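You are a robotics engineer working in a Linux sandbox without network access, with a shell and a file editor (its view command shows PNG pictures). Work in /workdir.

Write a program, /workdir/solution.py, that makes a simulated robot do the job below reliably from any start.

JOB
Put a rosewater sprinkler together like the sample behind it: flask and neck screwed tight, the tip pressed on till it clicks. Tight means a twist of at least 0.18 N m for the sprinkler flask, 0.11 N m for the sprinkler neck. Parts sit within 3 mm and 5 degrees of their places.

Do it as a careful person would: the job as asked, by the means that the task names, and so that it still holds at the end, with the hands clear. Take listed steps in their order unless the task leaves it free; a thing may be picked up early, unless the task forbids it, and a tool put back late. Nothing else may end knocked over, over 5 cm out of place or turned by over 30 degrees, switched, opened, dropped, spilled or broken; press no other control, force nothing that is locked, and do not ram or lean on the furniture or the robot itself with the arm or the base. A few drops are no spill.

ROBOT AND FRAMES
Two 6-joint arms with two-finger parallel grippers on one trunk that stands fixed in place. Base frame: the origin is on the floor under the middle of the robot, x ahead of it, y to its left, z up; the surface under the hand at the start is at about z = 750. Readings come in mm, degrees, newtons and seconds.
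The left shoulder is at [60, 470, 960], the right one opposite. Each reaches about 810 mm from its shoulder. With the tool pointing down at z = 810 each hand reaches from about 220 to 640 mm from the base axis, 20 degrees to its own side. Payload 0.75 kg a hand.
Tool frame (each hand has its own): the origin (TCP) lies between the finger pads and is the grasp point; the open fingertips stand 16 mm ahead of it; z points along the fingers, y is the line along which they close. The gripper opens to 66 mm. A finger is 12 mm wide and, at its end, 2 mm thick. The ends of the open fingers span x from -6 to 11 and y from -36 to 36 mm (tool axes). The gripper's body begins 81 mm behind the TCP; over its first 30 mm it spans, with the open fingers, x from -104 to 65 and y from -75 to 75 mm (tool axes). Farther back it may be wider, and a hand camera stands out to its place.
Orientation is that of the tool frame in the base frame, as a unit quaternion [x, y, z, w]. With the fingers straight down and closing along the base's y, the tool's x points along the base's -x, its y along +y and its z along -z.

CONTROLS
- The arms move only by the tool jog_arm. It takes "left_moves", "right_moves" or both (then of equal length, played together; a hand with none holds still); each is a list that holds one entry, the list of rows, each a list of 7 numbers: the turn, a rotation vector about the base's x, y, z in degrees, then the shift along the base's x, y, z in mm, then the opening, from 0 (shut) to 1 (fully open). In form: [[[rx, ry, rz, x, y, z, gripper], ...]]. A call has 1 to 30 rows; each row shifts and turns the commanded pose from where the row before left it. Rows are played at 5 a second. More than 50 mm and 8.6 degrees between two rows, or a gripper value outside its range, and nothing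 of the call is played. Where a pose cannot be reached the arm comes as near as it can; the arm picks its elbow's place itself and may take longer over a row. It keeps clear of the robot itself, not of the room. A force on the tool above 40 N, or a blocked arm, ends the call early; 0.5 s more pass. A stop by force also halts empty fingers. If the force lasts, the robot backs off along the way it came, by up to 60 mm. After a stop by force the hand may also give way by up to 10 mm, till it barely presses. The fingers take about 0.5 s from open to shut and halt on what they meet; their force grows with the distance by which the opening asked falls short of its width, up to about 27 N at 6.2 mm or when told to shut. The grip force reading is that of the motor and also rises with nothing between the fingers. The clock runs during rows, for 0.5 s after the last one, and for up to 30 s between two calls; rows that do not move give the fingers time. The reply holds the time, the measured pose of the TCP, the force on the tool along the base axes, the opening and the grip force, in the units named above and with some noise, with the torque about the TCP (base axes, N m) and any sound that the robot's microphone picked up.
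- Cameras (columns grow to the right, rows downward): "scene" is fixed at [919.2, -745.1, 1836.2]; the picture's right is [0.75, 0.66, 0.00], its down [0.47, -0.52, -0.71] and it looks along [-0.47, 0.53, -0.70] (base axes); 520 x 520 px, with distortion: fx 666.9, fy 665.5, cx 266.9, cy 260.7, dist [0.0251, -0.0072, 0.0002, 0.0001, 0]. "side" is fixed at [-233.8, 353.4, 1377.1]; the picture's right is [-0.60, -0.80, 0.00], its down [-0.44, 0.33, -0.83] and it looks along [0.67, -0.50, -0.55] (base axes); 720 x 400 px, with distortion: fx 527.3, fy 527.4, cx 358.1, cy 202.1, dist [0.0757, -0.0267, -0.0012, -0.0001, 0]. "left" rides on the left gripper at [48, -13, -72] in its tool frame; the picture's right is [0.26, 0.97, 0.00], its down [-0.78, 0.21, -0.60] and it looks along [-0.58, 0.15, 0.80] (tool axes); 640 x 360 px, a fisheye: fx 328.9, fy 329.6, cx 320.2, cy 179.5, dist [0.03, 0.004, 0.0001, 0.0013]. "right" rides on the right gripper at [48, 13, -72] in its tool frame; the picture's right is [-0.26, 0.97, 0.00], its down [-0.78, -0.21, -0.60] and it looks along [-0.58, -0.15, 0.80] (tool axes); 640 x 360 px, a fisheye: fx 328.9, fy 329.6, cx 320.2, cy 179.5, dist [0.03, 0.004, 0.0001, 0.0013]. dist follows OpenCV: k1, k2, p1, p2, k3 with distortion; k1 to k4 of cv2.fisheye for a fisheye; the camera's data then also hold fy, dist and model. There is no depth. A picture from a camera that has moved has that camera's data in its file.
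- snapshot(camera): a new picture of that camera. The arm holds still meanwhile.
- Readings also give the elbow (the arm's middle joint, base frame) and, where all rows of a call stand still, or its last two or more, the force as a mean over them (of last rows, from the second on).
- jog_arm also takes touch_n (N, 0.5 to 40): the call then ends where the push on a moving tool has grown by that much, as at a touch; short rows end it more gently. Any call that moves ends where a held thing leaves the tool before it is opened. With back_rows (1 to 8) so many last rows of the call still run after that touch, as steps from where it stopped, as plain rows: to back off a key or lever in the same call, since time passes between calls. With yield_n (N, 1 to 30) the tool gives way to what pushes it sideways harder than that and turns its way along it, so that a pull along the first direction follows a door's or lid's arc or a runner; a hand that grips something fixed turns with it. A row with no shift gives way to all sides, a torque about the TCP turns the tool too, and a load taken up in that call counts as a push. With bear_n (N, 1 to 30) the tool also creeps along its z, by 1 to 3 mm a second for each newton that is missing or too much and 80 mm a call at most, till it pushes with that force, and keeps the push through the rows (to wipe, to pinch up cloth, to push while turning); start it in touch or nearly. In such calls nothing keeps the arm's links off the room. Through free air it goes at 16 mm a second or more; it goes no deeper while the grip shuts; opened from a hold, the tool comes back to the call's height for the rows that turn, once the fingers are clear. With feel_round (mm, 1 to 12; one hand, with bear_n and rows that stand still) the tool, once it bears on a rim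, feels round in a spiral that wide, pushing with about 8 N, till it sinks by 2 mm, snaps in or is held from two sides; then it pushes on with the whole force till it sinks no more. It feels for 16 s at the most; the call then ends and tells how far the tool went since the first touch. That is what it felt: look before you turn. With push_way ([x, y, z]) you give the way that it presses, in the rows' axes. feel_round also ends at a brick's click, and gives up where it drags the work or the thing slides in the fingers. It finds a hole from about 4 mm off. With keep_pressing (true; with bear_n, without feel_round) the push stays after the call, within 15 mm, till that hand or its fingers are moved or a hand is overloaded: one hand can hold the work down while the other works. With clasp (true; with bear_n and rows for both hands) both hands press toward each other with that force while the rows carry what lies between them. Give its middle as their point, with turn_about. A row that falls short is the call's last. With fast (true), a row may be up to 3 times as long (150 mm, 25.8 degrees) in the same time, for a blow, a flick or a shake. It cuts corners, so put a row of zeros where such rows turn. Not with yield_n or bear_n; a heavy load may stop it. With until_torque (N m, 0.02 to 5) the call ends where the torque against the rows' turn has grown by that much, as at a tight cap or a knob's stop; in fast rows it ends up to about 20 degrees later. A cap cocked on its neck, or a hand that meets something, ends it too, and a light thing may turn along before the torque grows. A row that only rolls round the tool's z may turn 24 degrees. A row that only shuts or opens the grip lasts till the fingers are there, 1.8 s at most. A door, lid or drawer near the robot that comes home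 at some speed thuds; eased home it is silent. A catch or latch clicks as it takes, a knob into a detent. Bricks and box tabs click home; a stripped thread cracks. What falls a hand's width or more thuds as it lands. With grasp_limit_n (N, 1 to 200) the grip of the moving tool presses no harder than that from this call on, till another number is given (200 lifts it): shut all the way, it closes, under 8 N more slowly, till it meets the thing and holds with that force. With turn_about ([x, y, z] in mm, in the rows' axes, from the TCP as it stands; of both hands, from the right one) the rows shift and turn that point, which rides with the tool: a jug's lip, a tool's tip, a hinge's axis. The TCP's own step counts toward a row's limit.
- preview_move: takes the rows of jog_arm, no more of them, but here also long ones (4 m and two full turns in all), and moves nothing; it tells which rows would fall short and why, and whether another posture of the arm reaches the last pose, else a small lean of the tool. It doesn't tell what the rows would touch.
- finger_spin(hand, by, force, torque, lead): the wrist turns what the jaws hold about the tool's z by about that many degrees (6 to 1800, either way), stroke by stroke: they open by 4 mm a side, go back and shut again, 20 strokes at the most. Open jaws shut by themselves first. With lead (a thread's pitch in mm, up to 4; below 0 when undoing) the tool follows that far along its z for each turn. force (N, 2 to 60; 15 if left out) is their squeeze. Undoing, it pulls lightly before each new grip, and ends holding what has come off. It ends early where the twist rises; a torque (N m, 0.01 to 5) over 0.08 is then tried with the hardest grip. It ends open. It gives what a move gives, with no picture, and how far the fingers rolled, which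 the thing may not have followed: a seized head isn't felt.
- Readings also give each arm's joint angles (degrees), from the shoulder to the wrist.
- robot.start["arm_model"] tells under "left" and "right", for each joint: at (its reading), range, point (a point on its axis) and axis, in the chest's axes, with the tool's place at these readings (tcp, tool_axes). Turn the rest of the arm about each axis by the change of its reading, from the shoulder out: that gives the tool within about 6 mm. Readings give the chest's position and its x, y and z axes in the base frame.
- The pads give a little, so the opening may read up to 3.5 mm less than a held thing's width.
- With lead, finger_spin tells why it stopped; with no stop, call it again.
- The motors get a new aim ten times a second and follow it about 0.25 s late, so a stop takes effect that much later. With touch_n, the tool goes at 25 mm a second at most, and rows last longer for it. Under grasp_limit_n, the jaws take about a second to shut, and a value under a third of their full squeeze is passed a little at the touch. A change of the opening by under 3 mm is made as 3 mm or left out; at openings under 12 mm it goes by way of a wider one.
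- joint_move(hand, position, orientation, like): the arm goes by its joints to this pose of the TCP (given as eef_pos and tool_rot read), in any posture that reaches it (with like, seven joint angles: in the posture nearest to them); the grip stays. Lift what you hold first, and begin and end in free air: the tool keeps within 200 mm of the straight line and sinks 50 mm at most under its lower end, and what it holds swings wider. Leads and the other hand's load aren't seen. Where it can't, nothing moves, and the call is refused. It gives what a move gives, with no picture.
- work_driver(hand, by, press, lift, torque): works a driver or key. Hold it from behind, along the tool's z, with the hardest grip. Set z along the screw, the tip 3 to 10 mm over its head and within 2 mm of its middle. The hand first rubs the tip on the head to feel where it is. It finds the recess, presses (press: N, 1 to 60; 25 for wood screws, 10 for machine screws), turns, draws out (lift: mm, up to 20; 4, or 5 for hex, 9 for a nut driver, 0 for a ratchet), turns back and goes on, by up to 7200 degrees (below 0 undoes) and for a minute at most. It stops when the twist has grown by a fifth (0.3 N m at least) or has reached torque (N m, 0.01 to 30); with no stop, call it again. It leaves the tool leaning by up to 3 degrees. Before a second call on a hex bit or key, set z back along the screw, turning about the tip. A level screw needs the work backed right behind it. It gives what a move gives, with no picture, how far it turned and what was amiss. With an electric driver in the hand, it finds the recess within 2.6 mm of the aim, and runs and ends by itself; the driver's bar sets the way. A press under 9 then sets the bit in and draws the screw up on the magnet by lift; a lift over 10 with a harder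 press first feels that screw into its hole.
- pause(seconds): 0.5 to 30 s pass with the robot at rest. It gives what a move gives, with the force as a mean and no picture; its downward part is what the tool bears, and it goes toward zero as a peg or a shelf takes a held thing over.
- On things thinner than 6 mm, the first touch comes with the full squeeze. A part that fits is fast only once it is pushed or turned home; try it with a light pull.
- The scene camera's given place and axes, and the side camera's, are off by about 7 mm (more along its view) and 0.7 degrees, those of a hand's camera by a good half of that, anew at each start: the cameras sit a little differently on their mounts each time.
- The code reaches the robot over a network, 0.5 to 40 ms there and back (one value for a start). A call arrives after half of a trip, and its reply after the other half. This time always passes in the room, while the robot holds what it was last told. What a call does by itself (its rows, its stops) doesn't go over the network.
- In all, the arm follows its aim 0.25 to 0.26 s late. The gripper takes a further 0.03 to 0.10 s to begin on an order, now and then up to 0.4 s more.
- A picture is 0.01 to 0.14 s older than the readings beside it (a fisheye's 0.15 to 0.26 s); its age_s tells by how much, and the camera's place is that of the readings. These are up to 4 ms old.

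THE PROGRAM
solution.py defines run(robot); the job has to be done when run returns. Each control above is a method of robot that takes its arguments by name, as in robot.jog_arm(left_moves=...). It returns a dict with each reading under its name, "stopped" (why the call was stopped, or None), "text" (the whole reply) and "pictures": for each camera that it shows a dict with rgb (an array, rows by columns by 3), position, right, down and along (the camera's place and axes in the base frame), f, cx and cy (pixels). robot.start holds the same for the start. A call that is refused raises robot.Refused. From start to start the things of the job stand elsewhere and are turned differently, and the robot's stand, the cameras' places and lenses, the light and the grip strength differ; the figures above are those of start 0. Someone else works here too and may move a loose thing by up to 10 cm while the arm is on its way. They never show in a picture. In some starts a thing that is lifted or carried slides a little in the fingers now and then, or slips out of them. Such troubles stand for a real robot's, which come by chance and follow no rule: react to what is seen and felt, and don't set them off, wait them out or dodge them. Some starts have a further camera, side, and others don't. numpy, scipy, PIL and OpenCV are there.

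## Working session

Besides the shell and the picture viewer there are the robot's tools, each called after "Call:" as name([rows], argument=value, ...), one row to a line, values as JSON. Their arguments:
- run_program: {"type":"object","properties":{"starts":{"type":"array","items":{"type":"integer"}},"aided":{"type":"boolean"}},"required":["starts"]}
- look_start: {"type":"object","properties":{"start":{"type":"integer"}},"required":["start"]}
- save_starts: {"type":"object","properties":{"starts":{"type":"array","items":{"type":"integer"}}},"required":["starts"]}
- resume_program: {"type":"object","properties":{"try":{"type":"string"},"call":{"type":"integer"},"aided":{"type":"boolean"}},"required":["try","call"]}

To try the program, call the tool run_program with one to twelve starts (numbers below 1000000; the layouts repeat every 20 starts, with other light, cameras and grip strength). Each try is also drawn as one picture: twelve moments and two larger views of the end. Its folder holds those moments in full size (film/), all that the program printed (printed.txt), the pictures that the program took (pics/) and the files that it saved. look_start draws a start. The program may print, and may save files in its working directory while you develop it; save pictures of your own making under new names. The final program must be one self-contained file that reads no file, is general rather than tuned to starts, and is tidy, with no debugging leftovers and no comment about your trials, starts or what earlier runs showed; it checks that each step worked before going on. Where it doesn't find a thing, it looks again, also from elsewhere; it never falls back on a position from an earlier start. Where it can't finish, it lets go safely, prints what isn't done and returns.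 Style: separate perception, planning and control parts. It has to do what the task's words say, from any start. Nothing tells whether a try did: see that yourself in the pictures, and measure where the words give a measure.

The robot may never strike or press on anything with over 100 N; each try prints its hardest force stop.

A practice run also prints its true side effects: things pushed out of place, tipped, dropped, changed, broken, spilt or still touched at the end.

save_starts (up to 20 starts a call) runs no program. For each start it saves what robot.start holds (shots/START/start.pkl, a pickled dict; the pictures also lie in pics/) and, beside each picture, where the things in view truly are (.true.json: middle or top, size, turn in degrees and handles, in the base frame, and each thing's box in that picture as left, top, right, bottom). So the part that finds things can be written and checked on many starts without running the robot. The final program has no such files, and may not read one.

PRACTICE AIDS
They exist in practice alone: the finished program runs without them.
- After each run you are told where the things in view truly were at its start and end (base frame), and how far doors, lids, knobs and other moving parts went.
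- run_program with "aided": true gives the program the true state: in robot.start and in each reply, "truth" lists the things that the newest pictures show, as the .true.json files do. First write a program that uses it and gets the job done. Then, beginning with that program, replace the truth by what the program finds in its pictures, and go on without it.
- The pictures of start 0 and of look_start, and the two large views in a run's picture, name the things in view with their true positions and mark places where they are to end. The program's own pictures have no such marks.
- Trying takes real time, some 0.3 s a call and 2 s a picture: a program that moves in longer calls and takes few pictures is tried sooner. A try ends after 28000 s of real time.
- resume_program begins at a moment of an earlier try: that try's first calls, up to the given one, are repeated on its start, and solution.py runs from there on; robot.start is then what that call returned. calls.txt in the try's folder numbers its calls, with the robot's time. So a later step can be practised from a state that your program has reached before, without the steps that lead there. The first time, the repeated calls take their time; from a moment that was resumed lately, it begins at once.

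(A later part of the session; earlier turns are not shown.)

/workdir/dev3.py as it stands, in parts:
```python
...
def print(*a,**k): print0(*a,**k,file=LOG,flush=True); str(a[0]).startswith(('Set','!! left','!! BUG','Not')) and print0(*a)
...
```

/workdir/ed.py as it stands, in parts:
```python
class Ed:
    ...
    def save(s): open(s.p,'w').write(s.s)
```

Call:
run_program(starts=[90,91,92,93,94,95,96,97,98,99])

```text
start 90: the program ran to its end; ended at 936 s after 543 calls; force stops 0; side effects: none; picture: runs/077_start90/film.png
truly, at the start (base frame, mm): sprinkler foot middle [452.0, 0.0, 783.0], turned 108.0 degrees; copper bead middle [398.0, -214.0, 777.0], turned 104.0 degrees; green petal collar middle [387.0, 123.0, 775.0], turned 106.0 degrees; sprinkler flask middle [362.0, 209.0, 808.0], turned 106.0 degrees; sprinkler neck middle [413.0, -272.0, 811.0], turned 104.0 degrees; pierced sprinkler tip middle [383.0, -156.0, 776.0], turned 104.0 degrees; long peg board middle [398.0, -214.0, 764.0], turned -76.0 degrees; small peg board middle [375.0, 166.0, 764.0], turned -74.0 degrees; sample sprinkler middle [539.0, 208.0, 879.0], turned 57.0 degrees; water jug middle [400.0, -450.0, 855.0], turned -70.0 degrees; sample sign middle [608.0, -13.0, 769.0], turned -78.0 degrees
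truly, at the end (base frame, mm): sprinkler foot middle [334.0, -35.0, 783.0], turned 101.0 degrees; copper bead middle [334.0, -35.0, 799.0], turned -164.0 degrees; green petal collar middle [334.0, -35.0, 883.0], turned 84.0 degrees; sprinkler flask middle [334.0, -35.0, 852.0], turned 16.0 degrees; sprinkler neck middle [334.0, -35.0, 938.0], turned 52.0 degrees; pierced sprinkler tip middle [334.0, -35.0, 993.0], turned 118.0 degrees; water jug middle [400.0, -450.0, 855.0], turned -70.0 degrees; long peg board middle [398.0, -214.0, 764.0], turned -75.0 degrees; small peg board middle [374.0, 166.0, 764.0], turned -74.0 degrees; sample sprinkler middle [539.0, 208.0, 879.0], turned 57.0 degrees
Setback: the foot is not where it was.
The flask is screwed tight with about 0.34 N m.
The neck is screwed tight with about 0.20 N m.
The tip has clicked home.
The sprinkler is put together.

start 91: the program ran to its end; ended at 905 s after 545 calls; force stops 0; side effects: none; picture: runs/077_start91/film.png
truly, at the start (base frame, mm): sprinkler foot middle [465.0, 100.0, 783.0], turned 82.0 degrees; copper bead middle [422.0, -73.0, 777.0], turned 76.0 degrees; green petal collar middle [411.0, 231.0, 775.0], turned 99.0 degrees; sprinkler flask middle [397.0, 320.0, 808.0], turned 99.0 degrees; sprinkler neck middle [408.0, -131.0, 811.0], turned 76.0 degrees; pierced sprinkler tip middle [436.0, -14.0, 776.0], turned 76.0 degrees; small peg board middle [404.0, 276.0, 764.0], turned -81.0 degrees; water jug middle [450.0, -300.0, 855.0], turned -70.0 degrees; long peg board middle [422.0, -73.0, 764.0], turned -104.0 degrees; sample sign middle [526.0, 301.0, 769.0], turned -53.0 degrees; sample sprinkler middle [735.0, 232.0, 879.0], turned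 127.0 degrees
truly, at the end (base frame, mm): sprinkler foot middle [368.0, 87.0, 783.0], turned 113.0 degrees; copper bead middle [369.0, 88.0, 799.0], turned -174.0 degrees; green petal collar middle [369.0, 87.0, 883.0], turned 95.0 degrees; sprinkler flask middle [368.0, 87.0, 852.0], turned 68.0 degrees; sprinkler neck middle [368.0, 87.0, 938.0], turned 64.0 degrees; pierced sprinkler tip middle [368.0, 87.0, 993.0], turned 67.0 degrees; water jug middle [450.0, -300.0, 855.0], turned -70.0 degrees; small peg board middle [405.0, 276.0, 764.0], turned -81.0 degrees; sample sign middle [526.0, 301.0, 769.0], turned -53.0 degrees; long peg board middle [422.0, -73.0, 764.0], turned -103.0 degrees
The flask is screwed tight with about 0.28 N m.
The neck is screwed tight with about 0.18 N m.
The tip has clicked home.
The sprinkler is put together.

start 92: the program ran to its end; ended at 891 s after 567 calls; force stops 0; side effects: none; picture: runs/077_start92/film.png
truly, at the start (base frame, mm): sprinkler foot middle [447.0, 109.0, 783.0], turned 73.0 degrees; copper bead middle [399.0, -76.0, 777.0], turned 102.0 degrees; green petal collar middle [331.0, 132.0, 775.0], turned 93.0 degrees; sprinkler flask middle [326.0, 222.0, 808.0], turned 93.0 degrees; sprinkler neck middle [412.0, -135.0, 811.0], turned 102.0 degrees; pierced sprinkler tip middle [386.0, -18.0, 776.0], turned 102.0 degrees; water jug middle [400.0, -300.0, 855.0], turned -70.0 degrees; long peg board middle [399.0, -76.0, 764.0], turned -78.0 degrees; small peg board middle [328.0, 177.0, 764.0], turned -87.0 degrees; sample sign middle [472.0, 297.0, 769.0], turned -65.0 degrees; sample sprinkler middle [636.0, 331.0, 879.0], turned 123.0 degrees
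truly, at the end (base frame, mm): sprinkler foot middle [439.0, 110.0, 783.0], turned 60.0 degrees; copper bead middle [438.0, 109.0, 799.0], turned 106.0 degrees; green petal collar middle [439.0, 109.0, 883.0], turned 54.0 degrees; sprinkler flask middle [439.0, 110.0, 852.0], turned 23.0 degrees; sprinkler neck middle [439.0, 110.0, 938.0], turned 84.0 degrees; pierced sprinkler tip middle [439.0, 110.0, 993.0], turned 97.0 degrees; water jug middle [400.0, -300.0, 855.0], turned -70.0 degrees; small peg board middle [328.0, 177.0, 764.0], turned -87.0 degrees; sample sign middle [472.0, 297.0, 769.0], turned -65.0 degrees; long peg board middle [399.0, -76.0, 764.0], turned -78.0 degrees
The flask is screwed tight with about 0.27 N m.
The neck is screwed tight with about 0.19 N m.
The tip has clicked home.
The sprinkler is put together.

start 93: the program ran to its end; ended at 859 s after 498 calls; force stops 0; side effects: none; picture: runs/077_start93/film.png
truly, at the start (base frame, mm): sprinkler foot middle [365.0, 139.0, 783.0], turned 121.0 degrees; copper bead middle [398.0, -83.0, 777.0], turned 81.0 degrees; green petal collar middle [371.0, 277.0, 775.0], turned 111.0 degrees; sprinkler flask middle [339.0, 361.0, 808.0], turned 111.0 degrees; sprinkler neck middle [388.0, -143.0, 811.0], turned 81.0 degrees; pierced sprinkler tip middle [407.0, -24.0, 776.0], turned 81.0 degrees; small peg board middle [355.0, 319.0, 764.0], turned -69.0 degrees; sample sprinkler middle [592.0, 309.0, 879.0], turned 93.0 degrees; long peg board middle [398.0, -83.0, 764.0], turned -99.0 degrees; sample sign middle [487.0, 206.0, 769.0], turned -72.0 degrees; water jug middle [350.0, -300.0, 855.0], turned -70.0 degrees; red and green broom middle [715.0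, 29.0, 774.0], turned 16.0 degrees; white paper wrapper middle [671.0, 322.0, 751.0], its own corners [[675.0, 297.0, 750.0], [694.0, 332.0, 750.0], [667.0, 347.0, 750.0], [649.0, 311.0, 750.0]], 100% lying open; lid middle [521.0, 643.0, 772.0], turned 58.0 degrees; black oil bottle middle [564.0, 616.0, 772.0], turned 58.0 degrees
truly, at the end (base frame, mm): sprinkler foot middle [319.0, 71.0, 783.0], turned 87.0 degrees; copper bead middle [319.0, 71.0, 799.0], turned -147.0 degrees; green petal collar middle [319.0, 70.0, 883.0], turned 115.0 degrees; sprinkler flask middle [319.0, 71.0, 852.0], turned 70.0 degrees; sprinkler neck middle [319.0, 71.0, 938.0], turned 120.0 degrees; pierced sprinkler tip middle [319.0, 71.0, 993.0], turned 93.0 degrees; water jug middle [350.0, -300.0, 855.0], turned -70.0 degrees; small peg board middle [355.0, 319.0, 764.0], turned -70.0 degrees; sample sign middle [487.0, 206.0, 769.0], turned -72.0 degrees; sample sprinkler middle [592.0, 309.0, 879.0], turned 93.0 degrees; long peg board middle [398.0, -83.0, 764.0], turned -99.0 degrees
The flask is screwed tight with about 0.28 N m.
The neck is screwed tight with about 0.18 N m.
The tip has clicked home.
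The sprinkler is put together.

start 94: the program ran to its end; ended at 916 s after 596 calls; force stops 0; side effects: none; picture: runs/077_start94/film.png
truly, at the start (base frame, mm): sprinkler foot middle [513.0, -66.0, 783.0], turned 109.0 degrees; copper bead middle [427.0, -237.0, 777.0], turned 97.0 degrees; green petal collar middle [430.0, 56.0, 775.0], turned 72.0 degrees; sprinkler flask middle [458.0, 142.0, 808.0], turned 72.0 degrees; sprinkler neck middle [434.0, -297.0, 811.0], turned 97.0 degrees; pierced sprinkler tip middle [420.0, -178.0, 776.0], turned 97.0 degrees; long peg board middle [427.0, -237.0, 764.0], turned -83.0 degrees; water jug middle [450.0, -500.0, 855.0], turned -70.0 degrees; small peg board middle [444.0, 99.0, 764.0], turned -108.0 degrees; sample sign middle [599.0, 83.0, 769.0], turned -93.0 degrees; sample sprinkler middle [680.0, 20.0, 879.0], turned 61.0 degrees
truly, at the end (base frame, mm): sprinkler foot middle [360.0, -64.0, 783.0], turned 119.0 degrees; copper bead middle [360.0, -64.0, 799.0], turned 178.0 degrees; green petal collar middle [360.0, -65.0, 883.0], turned 47.0 degrees; sprinkler flask middle [360.0, -64.0, 852.0], turned -30.0 degrees; sprinkler neck middle [360.0, -64.0, 938.0], turned 35.0 degrees; pierced sprinkler tip middle [360.0, -64.0, 993.0], turned 111.0 degrees; water jug middle [450.0, -500.0, 855.0], turned -70.0 degrees; long peg board middle [427.0, -237.0, 764.0], turned -83.0 degrees; small peg board middle [442.0, 101.0, 764.0], turned -106.0 degrees
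The flask is screwed tight with about 0.26 N m.
The neck is screwed tight with about 0.18 N m.
The tip has clicked home.
The sprinkler is put together.

start 95: the program ran to its end; ended at 844 s after 524 calls; force stops 0; side effects: none; picture: runs/077_start95/film.png
truly, at the start (base frame, mm): sprinkler foot middle [445.0, 125.0, 783.0], turned 104.0 degrees; copper bead middle [400.0, -35.0, 777.0], turned 109.0 degrees; green petal collar middle [371.0, 242.0, 775.0], turned 100.0 degrees; sprinkler flask middle [355.0, 330.0, 808.0], turned 100.0 degrees; sprinkler neck middle [420.0, -92.0, 811.0], turned 109.0 degrees; pierced sprinkler tip middle [381.0, 22.0, 776.0], turned 109.0 degrees; small peg board middle [363.0, 286.0, 764.0], turned -80.0 degrees; sample sign middle [533.0, 271.0, 769.0], turned -72.0 degrees; sample sprinkler middle [630.0, 226.0, 879.0], turned 110.0 degrees; water jug middle [400.0, -300.0, 855.0], turned -70.0 degrees; long peg board middle [400.0, -35.0, 764.0], turned -71.0 degrees; white paper wrapper middle [721.0, 322.0, 751.0], its own corners [[725.0, 297.0, 750.0], [744.0, 333.0, 750.0], [717.0, 347.0, 750.0], [699.0, 312.0, 750.0]], 100% lying open; red and green broom middle [765.0, 29.0, 774.0], turned 16.0 degrees; black oil bottle middle [613.0, 616.0, 772.0], turned 58.0 degrees
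truly, at the end (base frame, mm): sprinkler foot middle [314.0, 127.0, 783.0], turned 120.0 degrees; copper bead middle [313.0, 127.0, 799.0], turned 99.0 degrees; green petal collar middle [314.0, 127.0, 883.0], turned 76.0 degrees; sprinkler flask middle [314.0, 127.0, 852.0], turned 79.0 degrees; sprinkler neck middle [314.0, 127.0, 938.0], turned 91.0 degrees; pierced sprinkler tip middle [314.0, 127.0, 993.0], turned 110.0 degrees; water jug middle [400.0, -300.0, 855.0], turned -70.0 degrees; small peg board middle [362.0, 286.0, 764.0], turned -79.0 degrees; sample sign middle [533.0, 271.0, 769.0], turned -72.0 degrees
The flask is screwed tight with about 0.29 N m.
The neck is screwed tight with about 0.19 N m.
The tip has clicked home.
The sprinkler is put together.

start 96: the program ran to its end; ended at 861 s after 511 calls; force stops 0; side effects: none; picture: runs/077_start96/film.png
truly, at the start (base frame, mm): sprinkler foot middle [458.0, 61.0, 783.0], turned 88.0 degrees; copper bead middle [395.0, -84.0, 777.0], turned 88.0 degrees; green petal collar middle [448.0, 203.0, 775.0], turned 101.0 degrees; sprinkler flask middle [431.0, 291.0, 808.0], turned 101.0 degrees; sprinkler neck middle [393.0, -144.0, 811.0], turned 88.0 degrees; pierced sprinkler tip middle [397.0, -24.0, 776.0], turned 88.0 degrees; small peg board middle [439.0, 247.0, 764.0], turned -79.0 degrees; long peg board middle [395.0, -84.0, 764.0], turned -92.0 degrees; sample sprinkler middle [619.0, 196.0, 879.0], turned 102.0 degrees; water jug middle [400.0, -350.0, 855.0], turned -70.0 degrees; sample sign middle [549.0, 86.0, 769.0], turned -102.0 degrees
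truly, at the end (base frame, mm): sprinkler foot middle [316.0, 74.0, 783.0], turned 31.0 degrees; copper bead middle [316.0, 74.0, 799.0], turned -141.0 degrees; green petal collar middle [315.0, 74.0, 883.0], turned 114.0 degrees; sprinkler flask middle [316.0, 74.0, 852.0], turned 84.0 degrees; sprinkler neck middle [316.0, 74.0, 938.0], turned -129.0 degrees; pierced sprinkler tip middle [316.0, 74.0, 993.0], turned 100.0 degrees; water jug middle [400.0, -350.0, 855.0], turned -70.0 degrees; small peg board middle [438.0, 247.0, 764.0], turned -78.0 degrees; long peg board middle [395.0, -84.0, 764.0], turned -92.0 degrees
The flask is screwed tight with about 0.27 N m.
The neck is screwed tight with about 0.18 N m.
The tip has clicked home.
The sprinkler is put together.

start 97: the program ran to its end; ended at 1337 s after 736 calls; force stops 0; side effects: none; picture: runs/077_start97/film.png
truly, at the start (base frame, mm): sprinkler foot middle [497.0, 49.0, 783.0], turned 70.0 degrees; copper bead middle [458.0, -159.0, 777.0], turned 66.0 degrees; green petal collar middle [369.0, 140.0, 775.0], turned 92.0 degrees; sprinkler flask middle [365.0, 230.0, 808.0], turned 92.0 degrees; sprinkler neck middle [433.0, -214.0, 811.0], turned 66.0 degrees; pierced sprinkler tip middle [483.0, -104.0, 776.0], turned 66.0 degrees; small peg board middle [367.0, 185.0, 764.0], turned -88.0 degrees; long peg board middle [458.0, -159.0, 764.0], turned -114.0 degrees; water jug middle [450.0, -400.0, 855.0], turned -70.0 degrees; sample sprinkler middle [591.0, 266.0, 879.0], turned 57.0 degrees; sample sign middle [691.0, 58.0, 769.0], turned -75.0 degrees
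truly, at the end (base frame, mm): sprinkler foot middle [361.0, -60.0, 783.0], turned 43.0 degrees; copper bead middle [361.0, -60.0, 799.0], turned 166.0 degrees; green petal collar middle [360.0, -60.0, 883.0], turned 88.0 degrees; sprinkler flask middle [361.0, -60.0, 852.0], turned -17.0 degrees; sprinkler neck middle [361.0, -60.0, 938.0], turned 34.0 degrees; pierced sprinkler tip middle [361.0, -60.0, 993.0], turned 59.0 degrees; water jug middle [450.0, -400.0, 855.0], turned -70.0 degrees; small peg board middle [367.0, 185.0, 764.0], turned -88.0 degrees; long peg board middle [458.0, -159.0, 764.0], turned -114.0 degrees; sample sprinkler middle [591.0, 266.0, 879.0], turned 57.0 degrees
Setback: the right arm was stopped: stopped in row 7 (right hand): the held thing left the tool; the commanded pose is now the measured one.
Setback: the right hand has no proper grip on the bead.
The flask is screwed tight with about 0.27 N m.
The neck is screwed tight with about 0.16 N m.
The tip has clicked home.
The sprinkler is put together.

start 98: the program ran to its end; ended at 866 s after 524 calls; force stops 0; side effects: none; picture: runs/077_start98/film.png
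truly, at the start (base frame, mm): sprinkler foot middle [428.0, -50.0, 783.0], turned 82.0 degrees; copper bead middle [381.0, -225.0, 777.0], turned 109.0 degrees; green petal collar middle [417.0, 71.0, 775.0], turned 89.0 degrees; sprinkler flask middle [419.0, 161.0, 808.0], turned 89.0 degrees; sprinkler neck middle [401.0, -281.0, 811.0], turned 109.0 degrees; pierced sprinkler tip middle [362.0, -168.0, 776.0], turned 109.0 degrees; small peg board middle [418.0, 116.0, 764.0], turned -91.0 degrees; water jug middle [400.0, -450.0, 855.0], turned -70.0 degrees; long peg board middle [381.0, -225.0, 764.0], turned -71.0 degrees; sample sign middle [550.0, 56.0, 769.0], turned -89.0 degrees; sample sprinkler middle [651.0, 107.0, 879.0], turned 62.0 degrees
truly, at the end (base frame, mm): sprinkler foot middle [343.0, -44.0, 783.0], turned 28.0 degrees; copper bead middle [343.0, -44.0, 799.0], turned -173.0 degrees; green petal collar middle [343.0, -44.0, 883.0], turned 64.0 degrees; sprinkler flask middle [343.0, -44.0, 852.0], turned -31.0 degrees; sprinkler neck middle [343.0, -44.0, 938.0], turned 25.0 degrees; pierced sprinkler tip middle [343.0, -44.0, 993.0], turned 140.0 degrees; water jug middle [400.0, -450.0, 855.0], turned -70.0 degrees; long peg board middle [381.0, -225.0, 764.0], turned -71.0 degrees; small peg board middle [417.0, 116.0, 764.0], turned -91.0 degrees
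The flask is screwed tight with about 0.28 N m.
The neck is screwed tight with about 0.18 N m.
The tip has clicked home.
The sprinkler is put together.

start 99: the program ran to its end; ended at 853 s after 549 calls; force stops 0; side effects: none; picture: runs/077_start99/film.png
truly, at the start (base frame, mm): sprinkler foot middle [457.0, 54.0, 783.0], turned 103.0 degrees; copper bead middle [347.0, -123.0, 777.0], turned 77.0 degrees; green petal collar middle [440.0, 173.0, 775.0], turned 99.0 degrees; sprinkler flask middle [426.0, 262.0, 808.0], turned 99.0 degrees; sprinkler neck middle [334.0, -181.0, 811.0], turned 77.0 degrees; pierced sprinkler tip middle [361.0, -64.0, 776.0], turned 77.0 degrees; long peg board middle [347.0, -123.0, 764.0], turned -103.0 degrees; water jug middle [400.0, -350.0, 855.0], turned -70.0 degrees; small peg board middle [433.0, 218.0, 764.0], turned -81.0 degrees; sample sign middle [549.0, 171.0, 769.0], turned -76.0 degrees; sample sprinkler middle [604.0, 304.0, 879.0], turned 99.0 degrees
truly, at the end (base frame, mm): sprinkler foot middle [326.0, 60.0, 783.0], turned 111.0 degrees; copper bead middle [326.0, 60.0, 799.0], turned -172.0 degrees; green petal collar middle [327.0, 60.0, 883.0], turned 113.0 degrees; sprinkler flask middle [326.0, 60.0, 852.0], turned 45.0 degrees; sprinkler neck middle [326.0, 60.0, 938.0], turned 134.0 degrees; pierced sprinkler tip middle [326.0, 60.0, 993.0], turned 101.0 degrees; water jug middle [400.0, -350.0, 855.0], turned -70.0 degrees; small peg board middle [433.0, 218.0, 764.0], turned -81.0 degrees; long peg board middle [348.0, -122.0, 764.0], turned -103.0 degrees; sample sprinkler middle [604.0, 304.0, 879.0], turned 99.0 degrees
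The flask is screwed tight with about 0.24 N m.
The neck is screwed tight with about 0.18 N m.
The tip has clicked home.
The sprinkler is put together.
```

View /workdir/runs/077_start97/film.png

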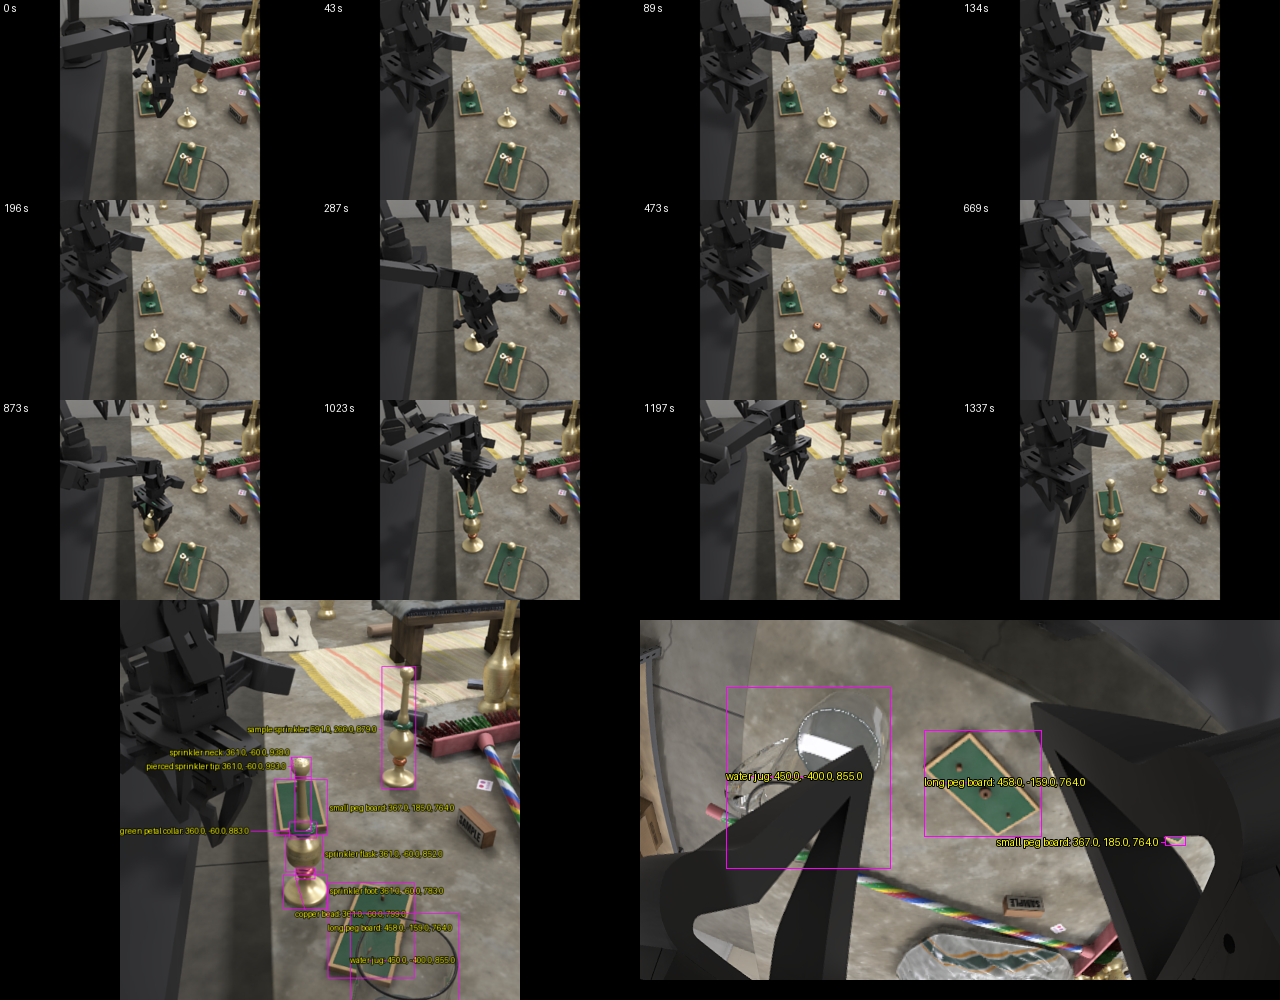

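View /workdir/runs/077_start90/film.png

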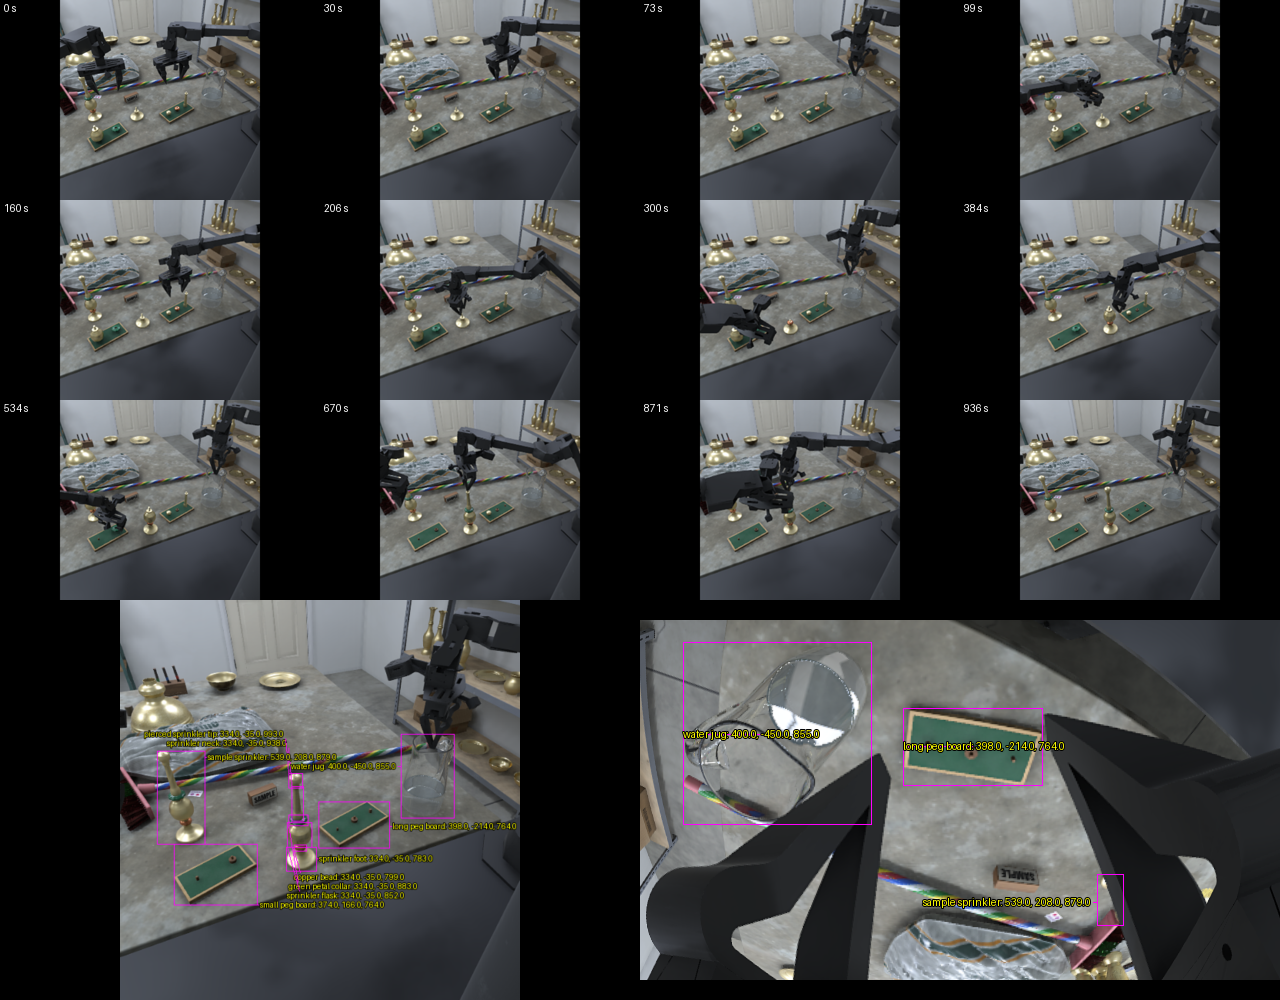

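```bash
cd /workdir && cmp solution.py final_v5.py && cmp solution.py runs/077_start99/solution.py && cmp solution.py runs/076_start80/solution.py && echo same && grep -n "open(\|pickle\|truth\|import os\|imwrite\|np.load\|np.save" solution.py; ls runs/077_start90/pics | head -20; ls runs/077_start90/film
```

```text
same
000_left.json
000_left.png
000_right.json
000_right.png
000_scene.json
000_scene.png
000_side.json
000_side.png
005_left.json
005_left.png
008_left.json
008_left.png
014_right.json
014_right.png
017_right.json
017_right.png
023_right.json
023_right.png
026_right.json
026_right.png
00_0s.png
01_30s.png
02_73s.png
03_99s.png
04_160s.png
05_206s.png
06_300s.png
07_384s.png
08_534s.png
09_670s.png
10_871s.png
11_936s.png
```

```bash
cd /workdir && export OMP_NUM_THREADS=1 && cat > t59.py <<'EOF'
import sys,glob,re,os
from PIL import Image,ImageDraw
run,t0,t1=sys.argv[1],float(sys.argv[2]),float(sys.argv[3])
T={int(l.split()[0]):float(l.split()[1]) for l in open(f'runs/{run}/calls.txt')}
fs=[]
for f in sorted(glob.glob(f'runs/{run}/pics/*.png')):
    n=int(os.path.basename(f).split('_')[0])
    t=T.get(n,0)
    if t0<=t<=t1: fs.append((f,t))
print(len(fs))
fs=fs[:20]
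W,H=320,180
im=Image.new('RGB',(W*4,H*((len(fs)+3)//4)))
d=ImageDraw.Draw(im)
for i,(f,t) in enumerate(fs):
    im.paste(Image.open(f).convert('RGB').resize((W,H)),(W*(i%4),H*(i//4)))
    d.text((W*(i%4)+3,H*(i//4)+3),f'{os.path.basename(f)} {t}',fill=(255,255,0))
im.save(sys.argv[4])
EOF
python t59.py 077_start97 255 400 v/a.png; python t59.py 076_start88 270 400 v/b.png
```

```text
20
23
```

View /workdir/v/a.png

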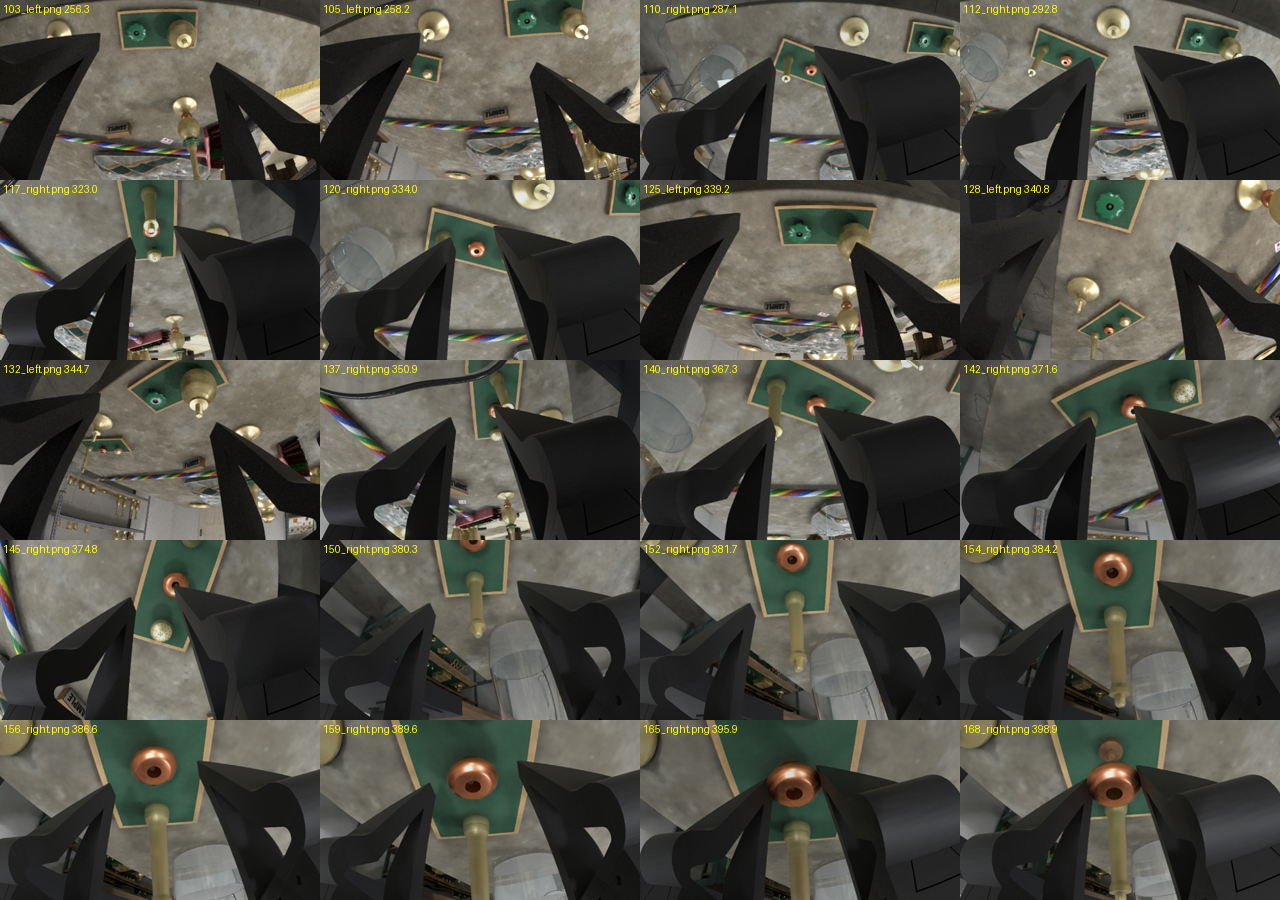

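View /workdir/v/b.png

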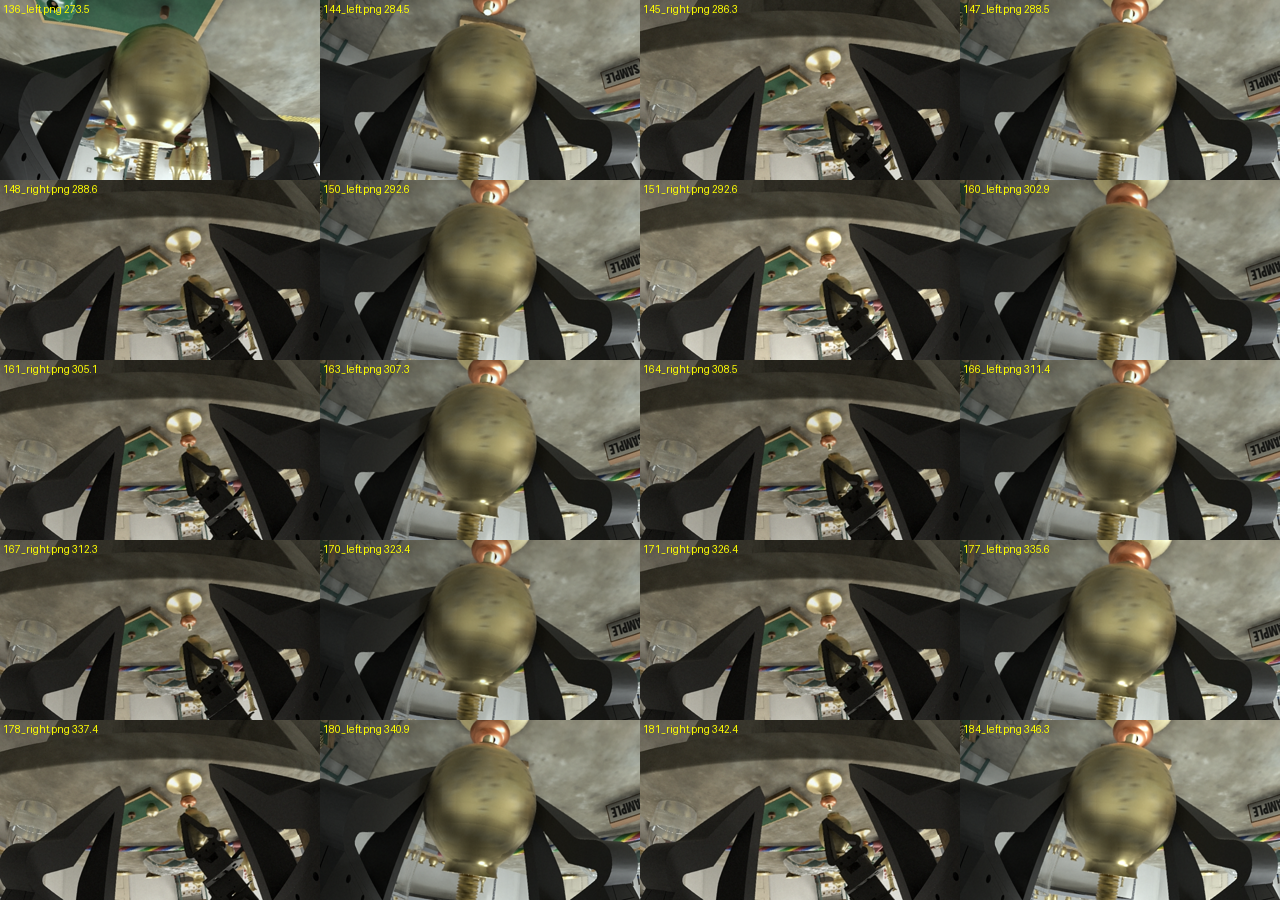

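```bash
cd /workdir && export OMP_NUM_THREADS=1 && python t59.py 077_start97 398 480 v/a.png; python t59.py 076_start88 346 500 v/b.png
```

```text
15
9
```

View /workdir/v/a.png

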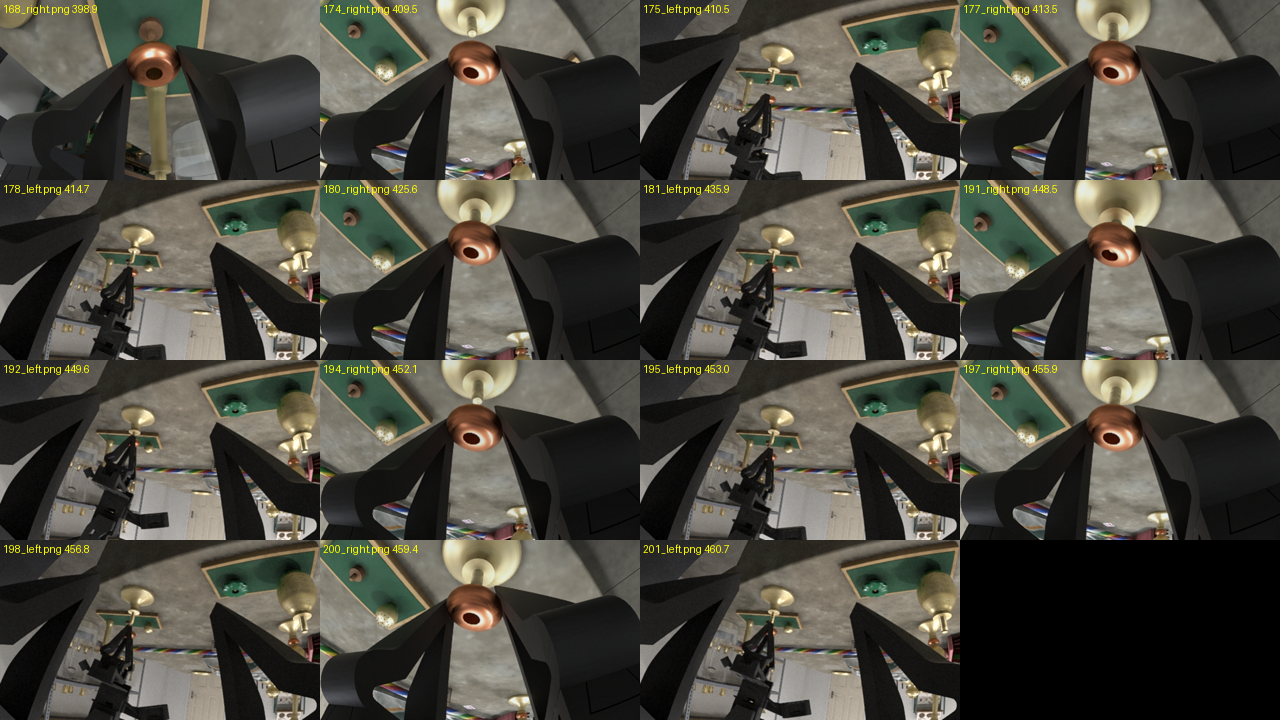

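View /workdir/v/b.png

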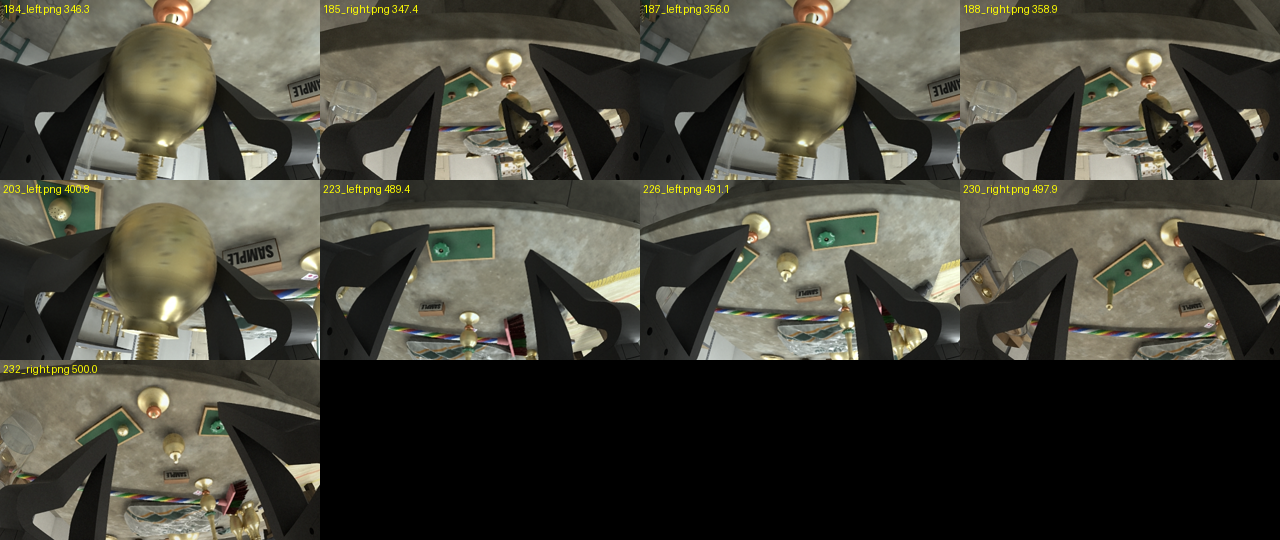

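```bash
cd /workdir && export OMP_NUM_THREADS=1 && python t59.py 077_start97 458 600 v/a.png; sed -n 200,232p runs/077_start97/calls.txt | tr '\n' ';'
```

```text
3
200 459.4 s jog_arm;201 460.7 s jog_arm;202 467.4 s jog_arm;203 472.5 s jog_arm;204 477.2 s jog_arm;205 477.3 s snapshot;206 481.1 s jog_arm;207 481.1 s snapshot;208 487.9 s jog_arm;209 488.9 s jog_arm;210 493.6 s jog_arm;211 493.6 s snapshot;212 497.6 s jog_arm;213 497.6 s snapshot;214 504.9 s jog_arm;215 505.8 s jog_arm;216 512.8 s jog_arm;217 512.8 s snapshot;218 519.7 s jog_arm;219 519.7 s snapshot;220 525.9 s jog_arm;221 532.6 s jog_arm;222 533.3 s jog_arm;223 533.3 s snapshot;224 540.2 s jog_arm;225 541.5 s jog_arm;226 541.5 s snapshot;227 548.4 s jog_arm;228 550.3 s jog_arm;229 550.3 s snapshot;230 563.1 s jog_arm;231 569.6 s jog_arm;232 570.8 s jog_arm;
```

View /workdir/v/a.png

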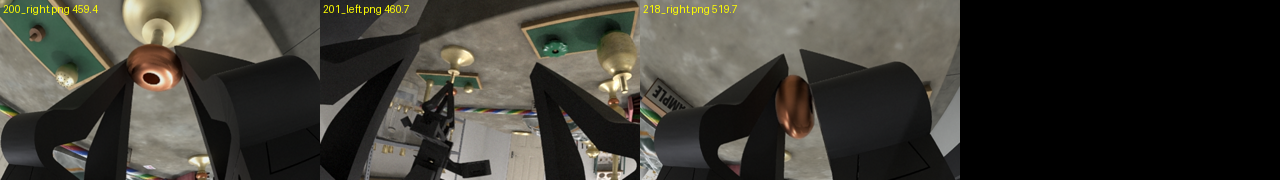

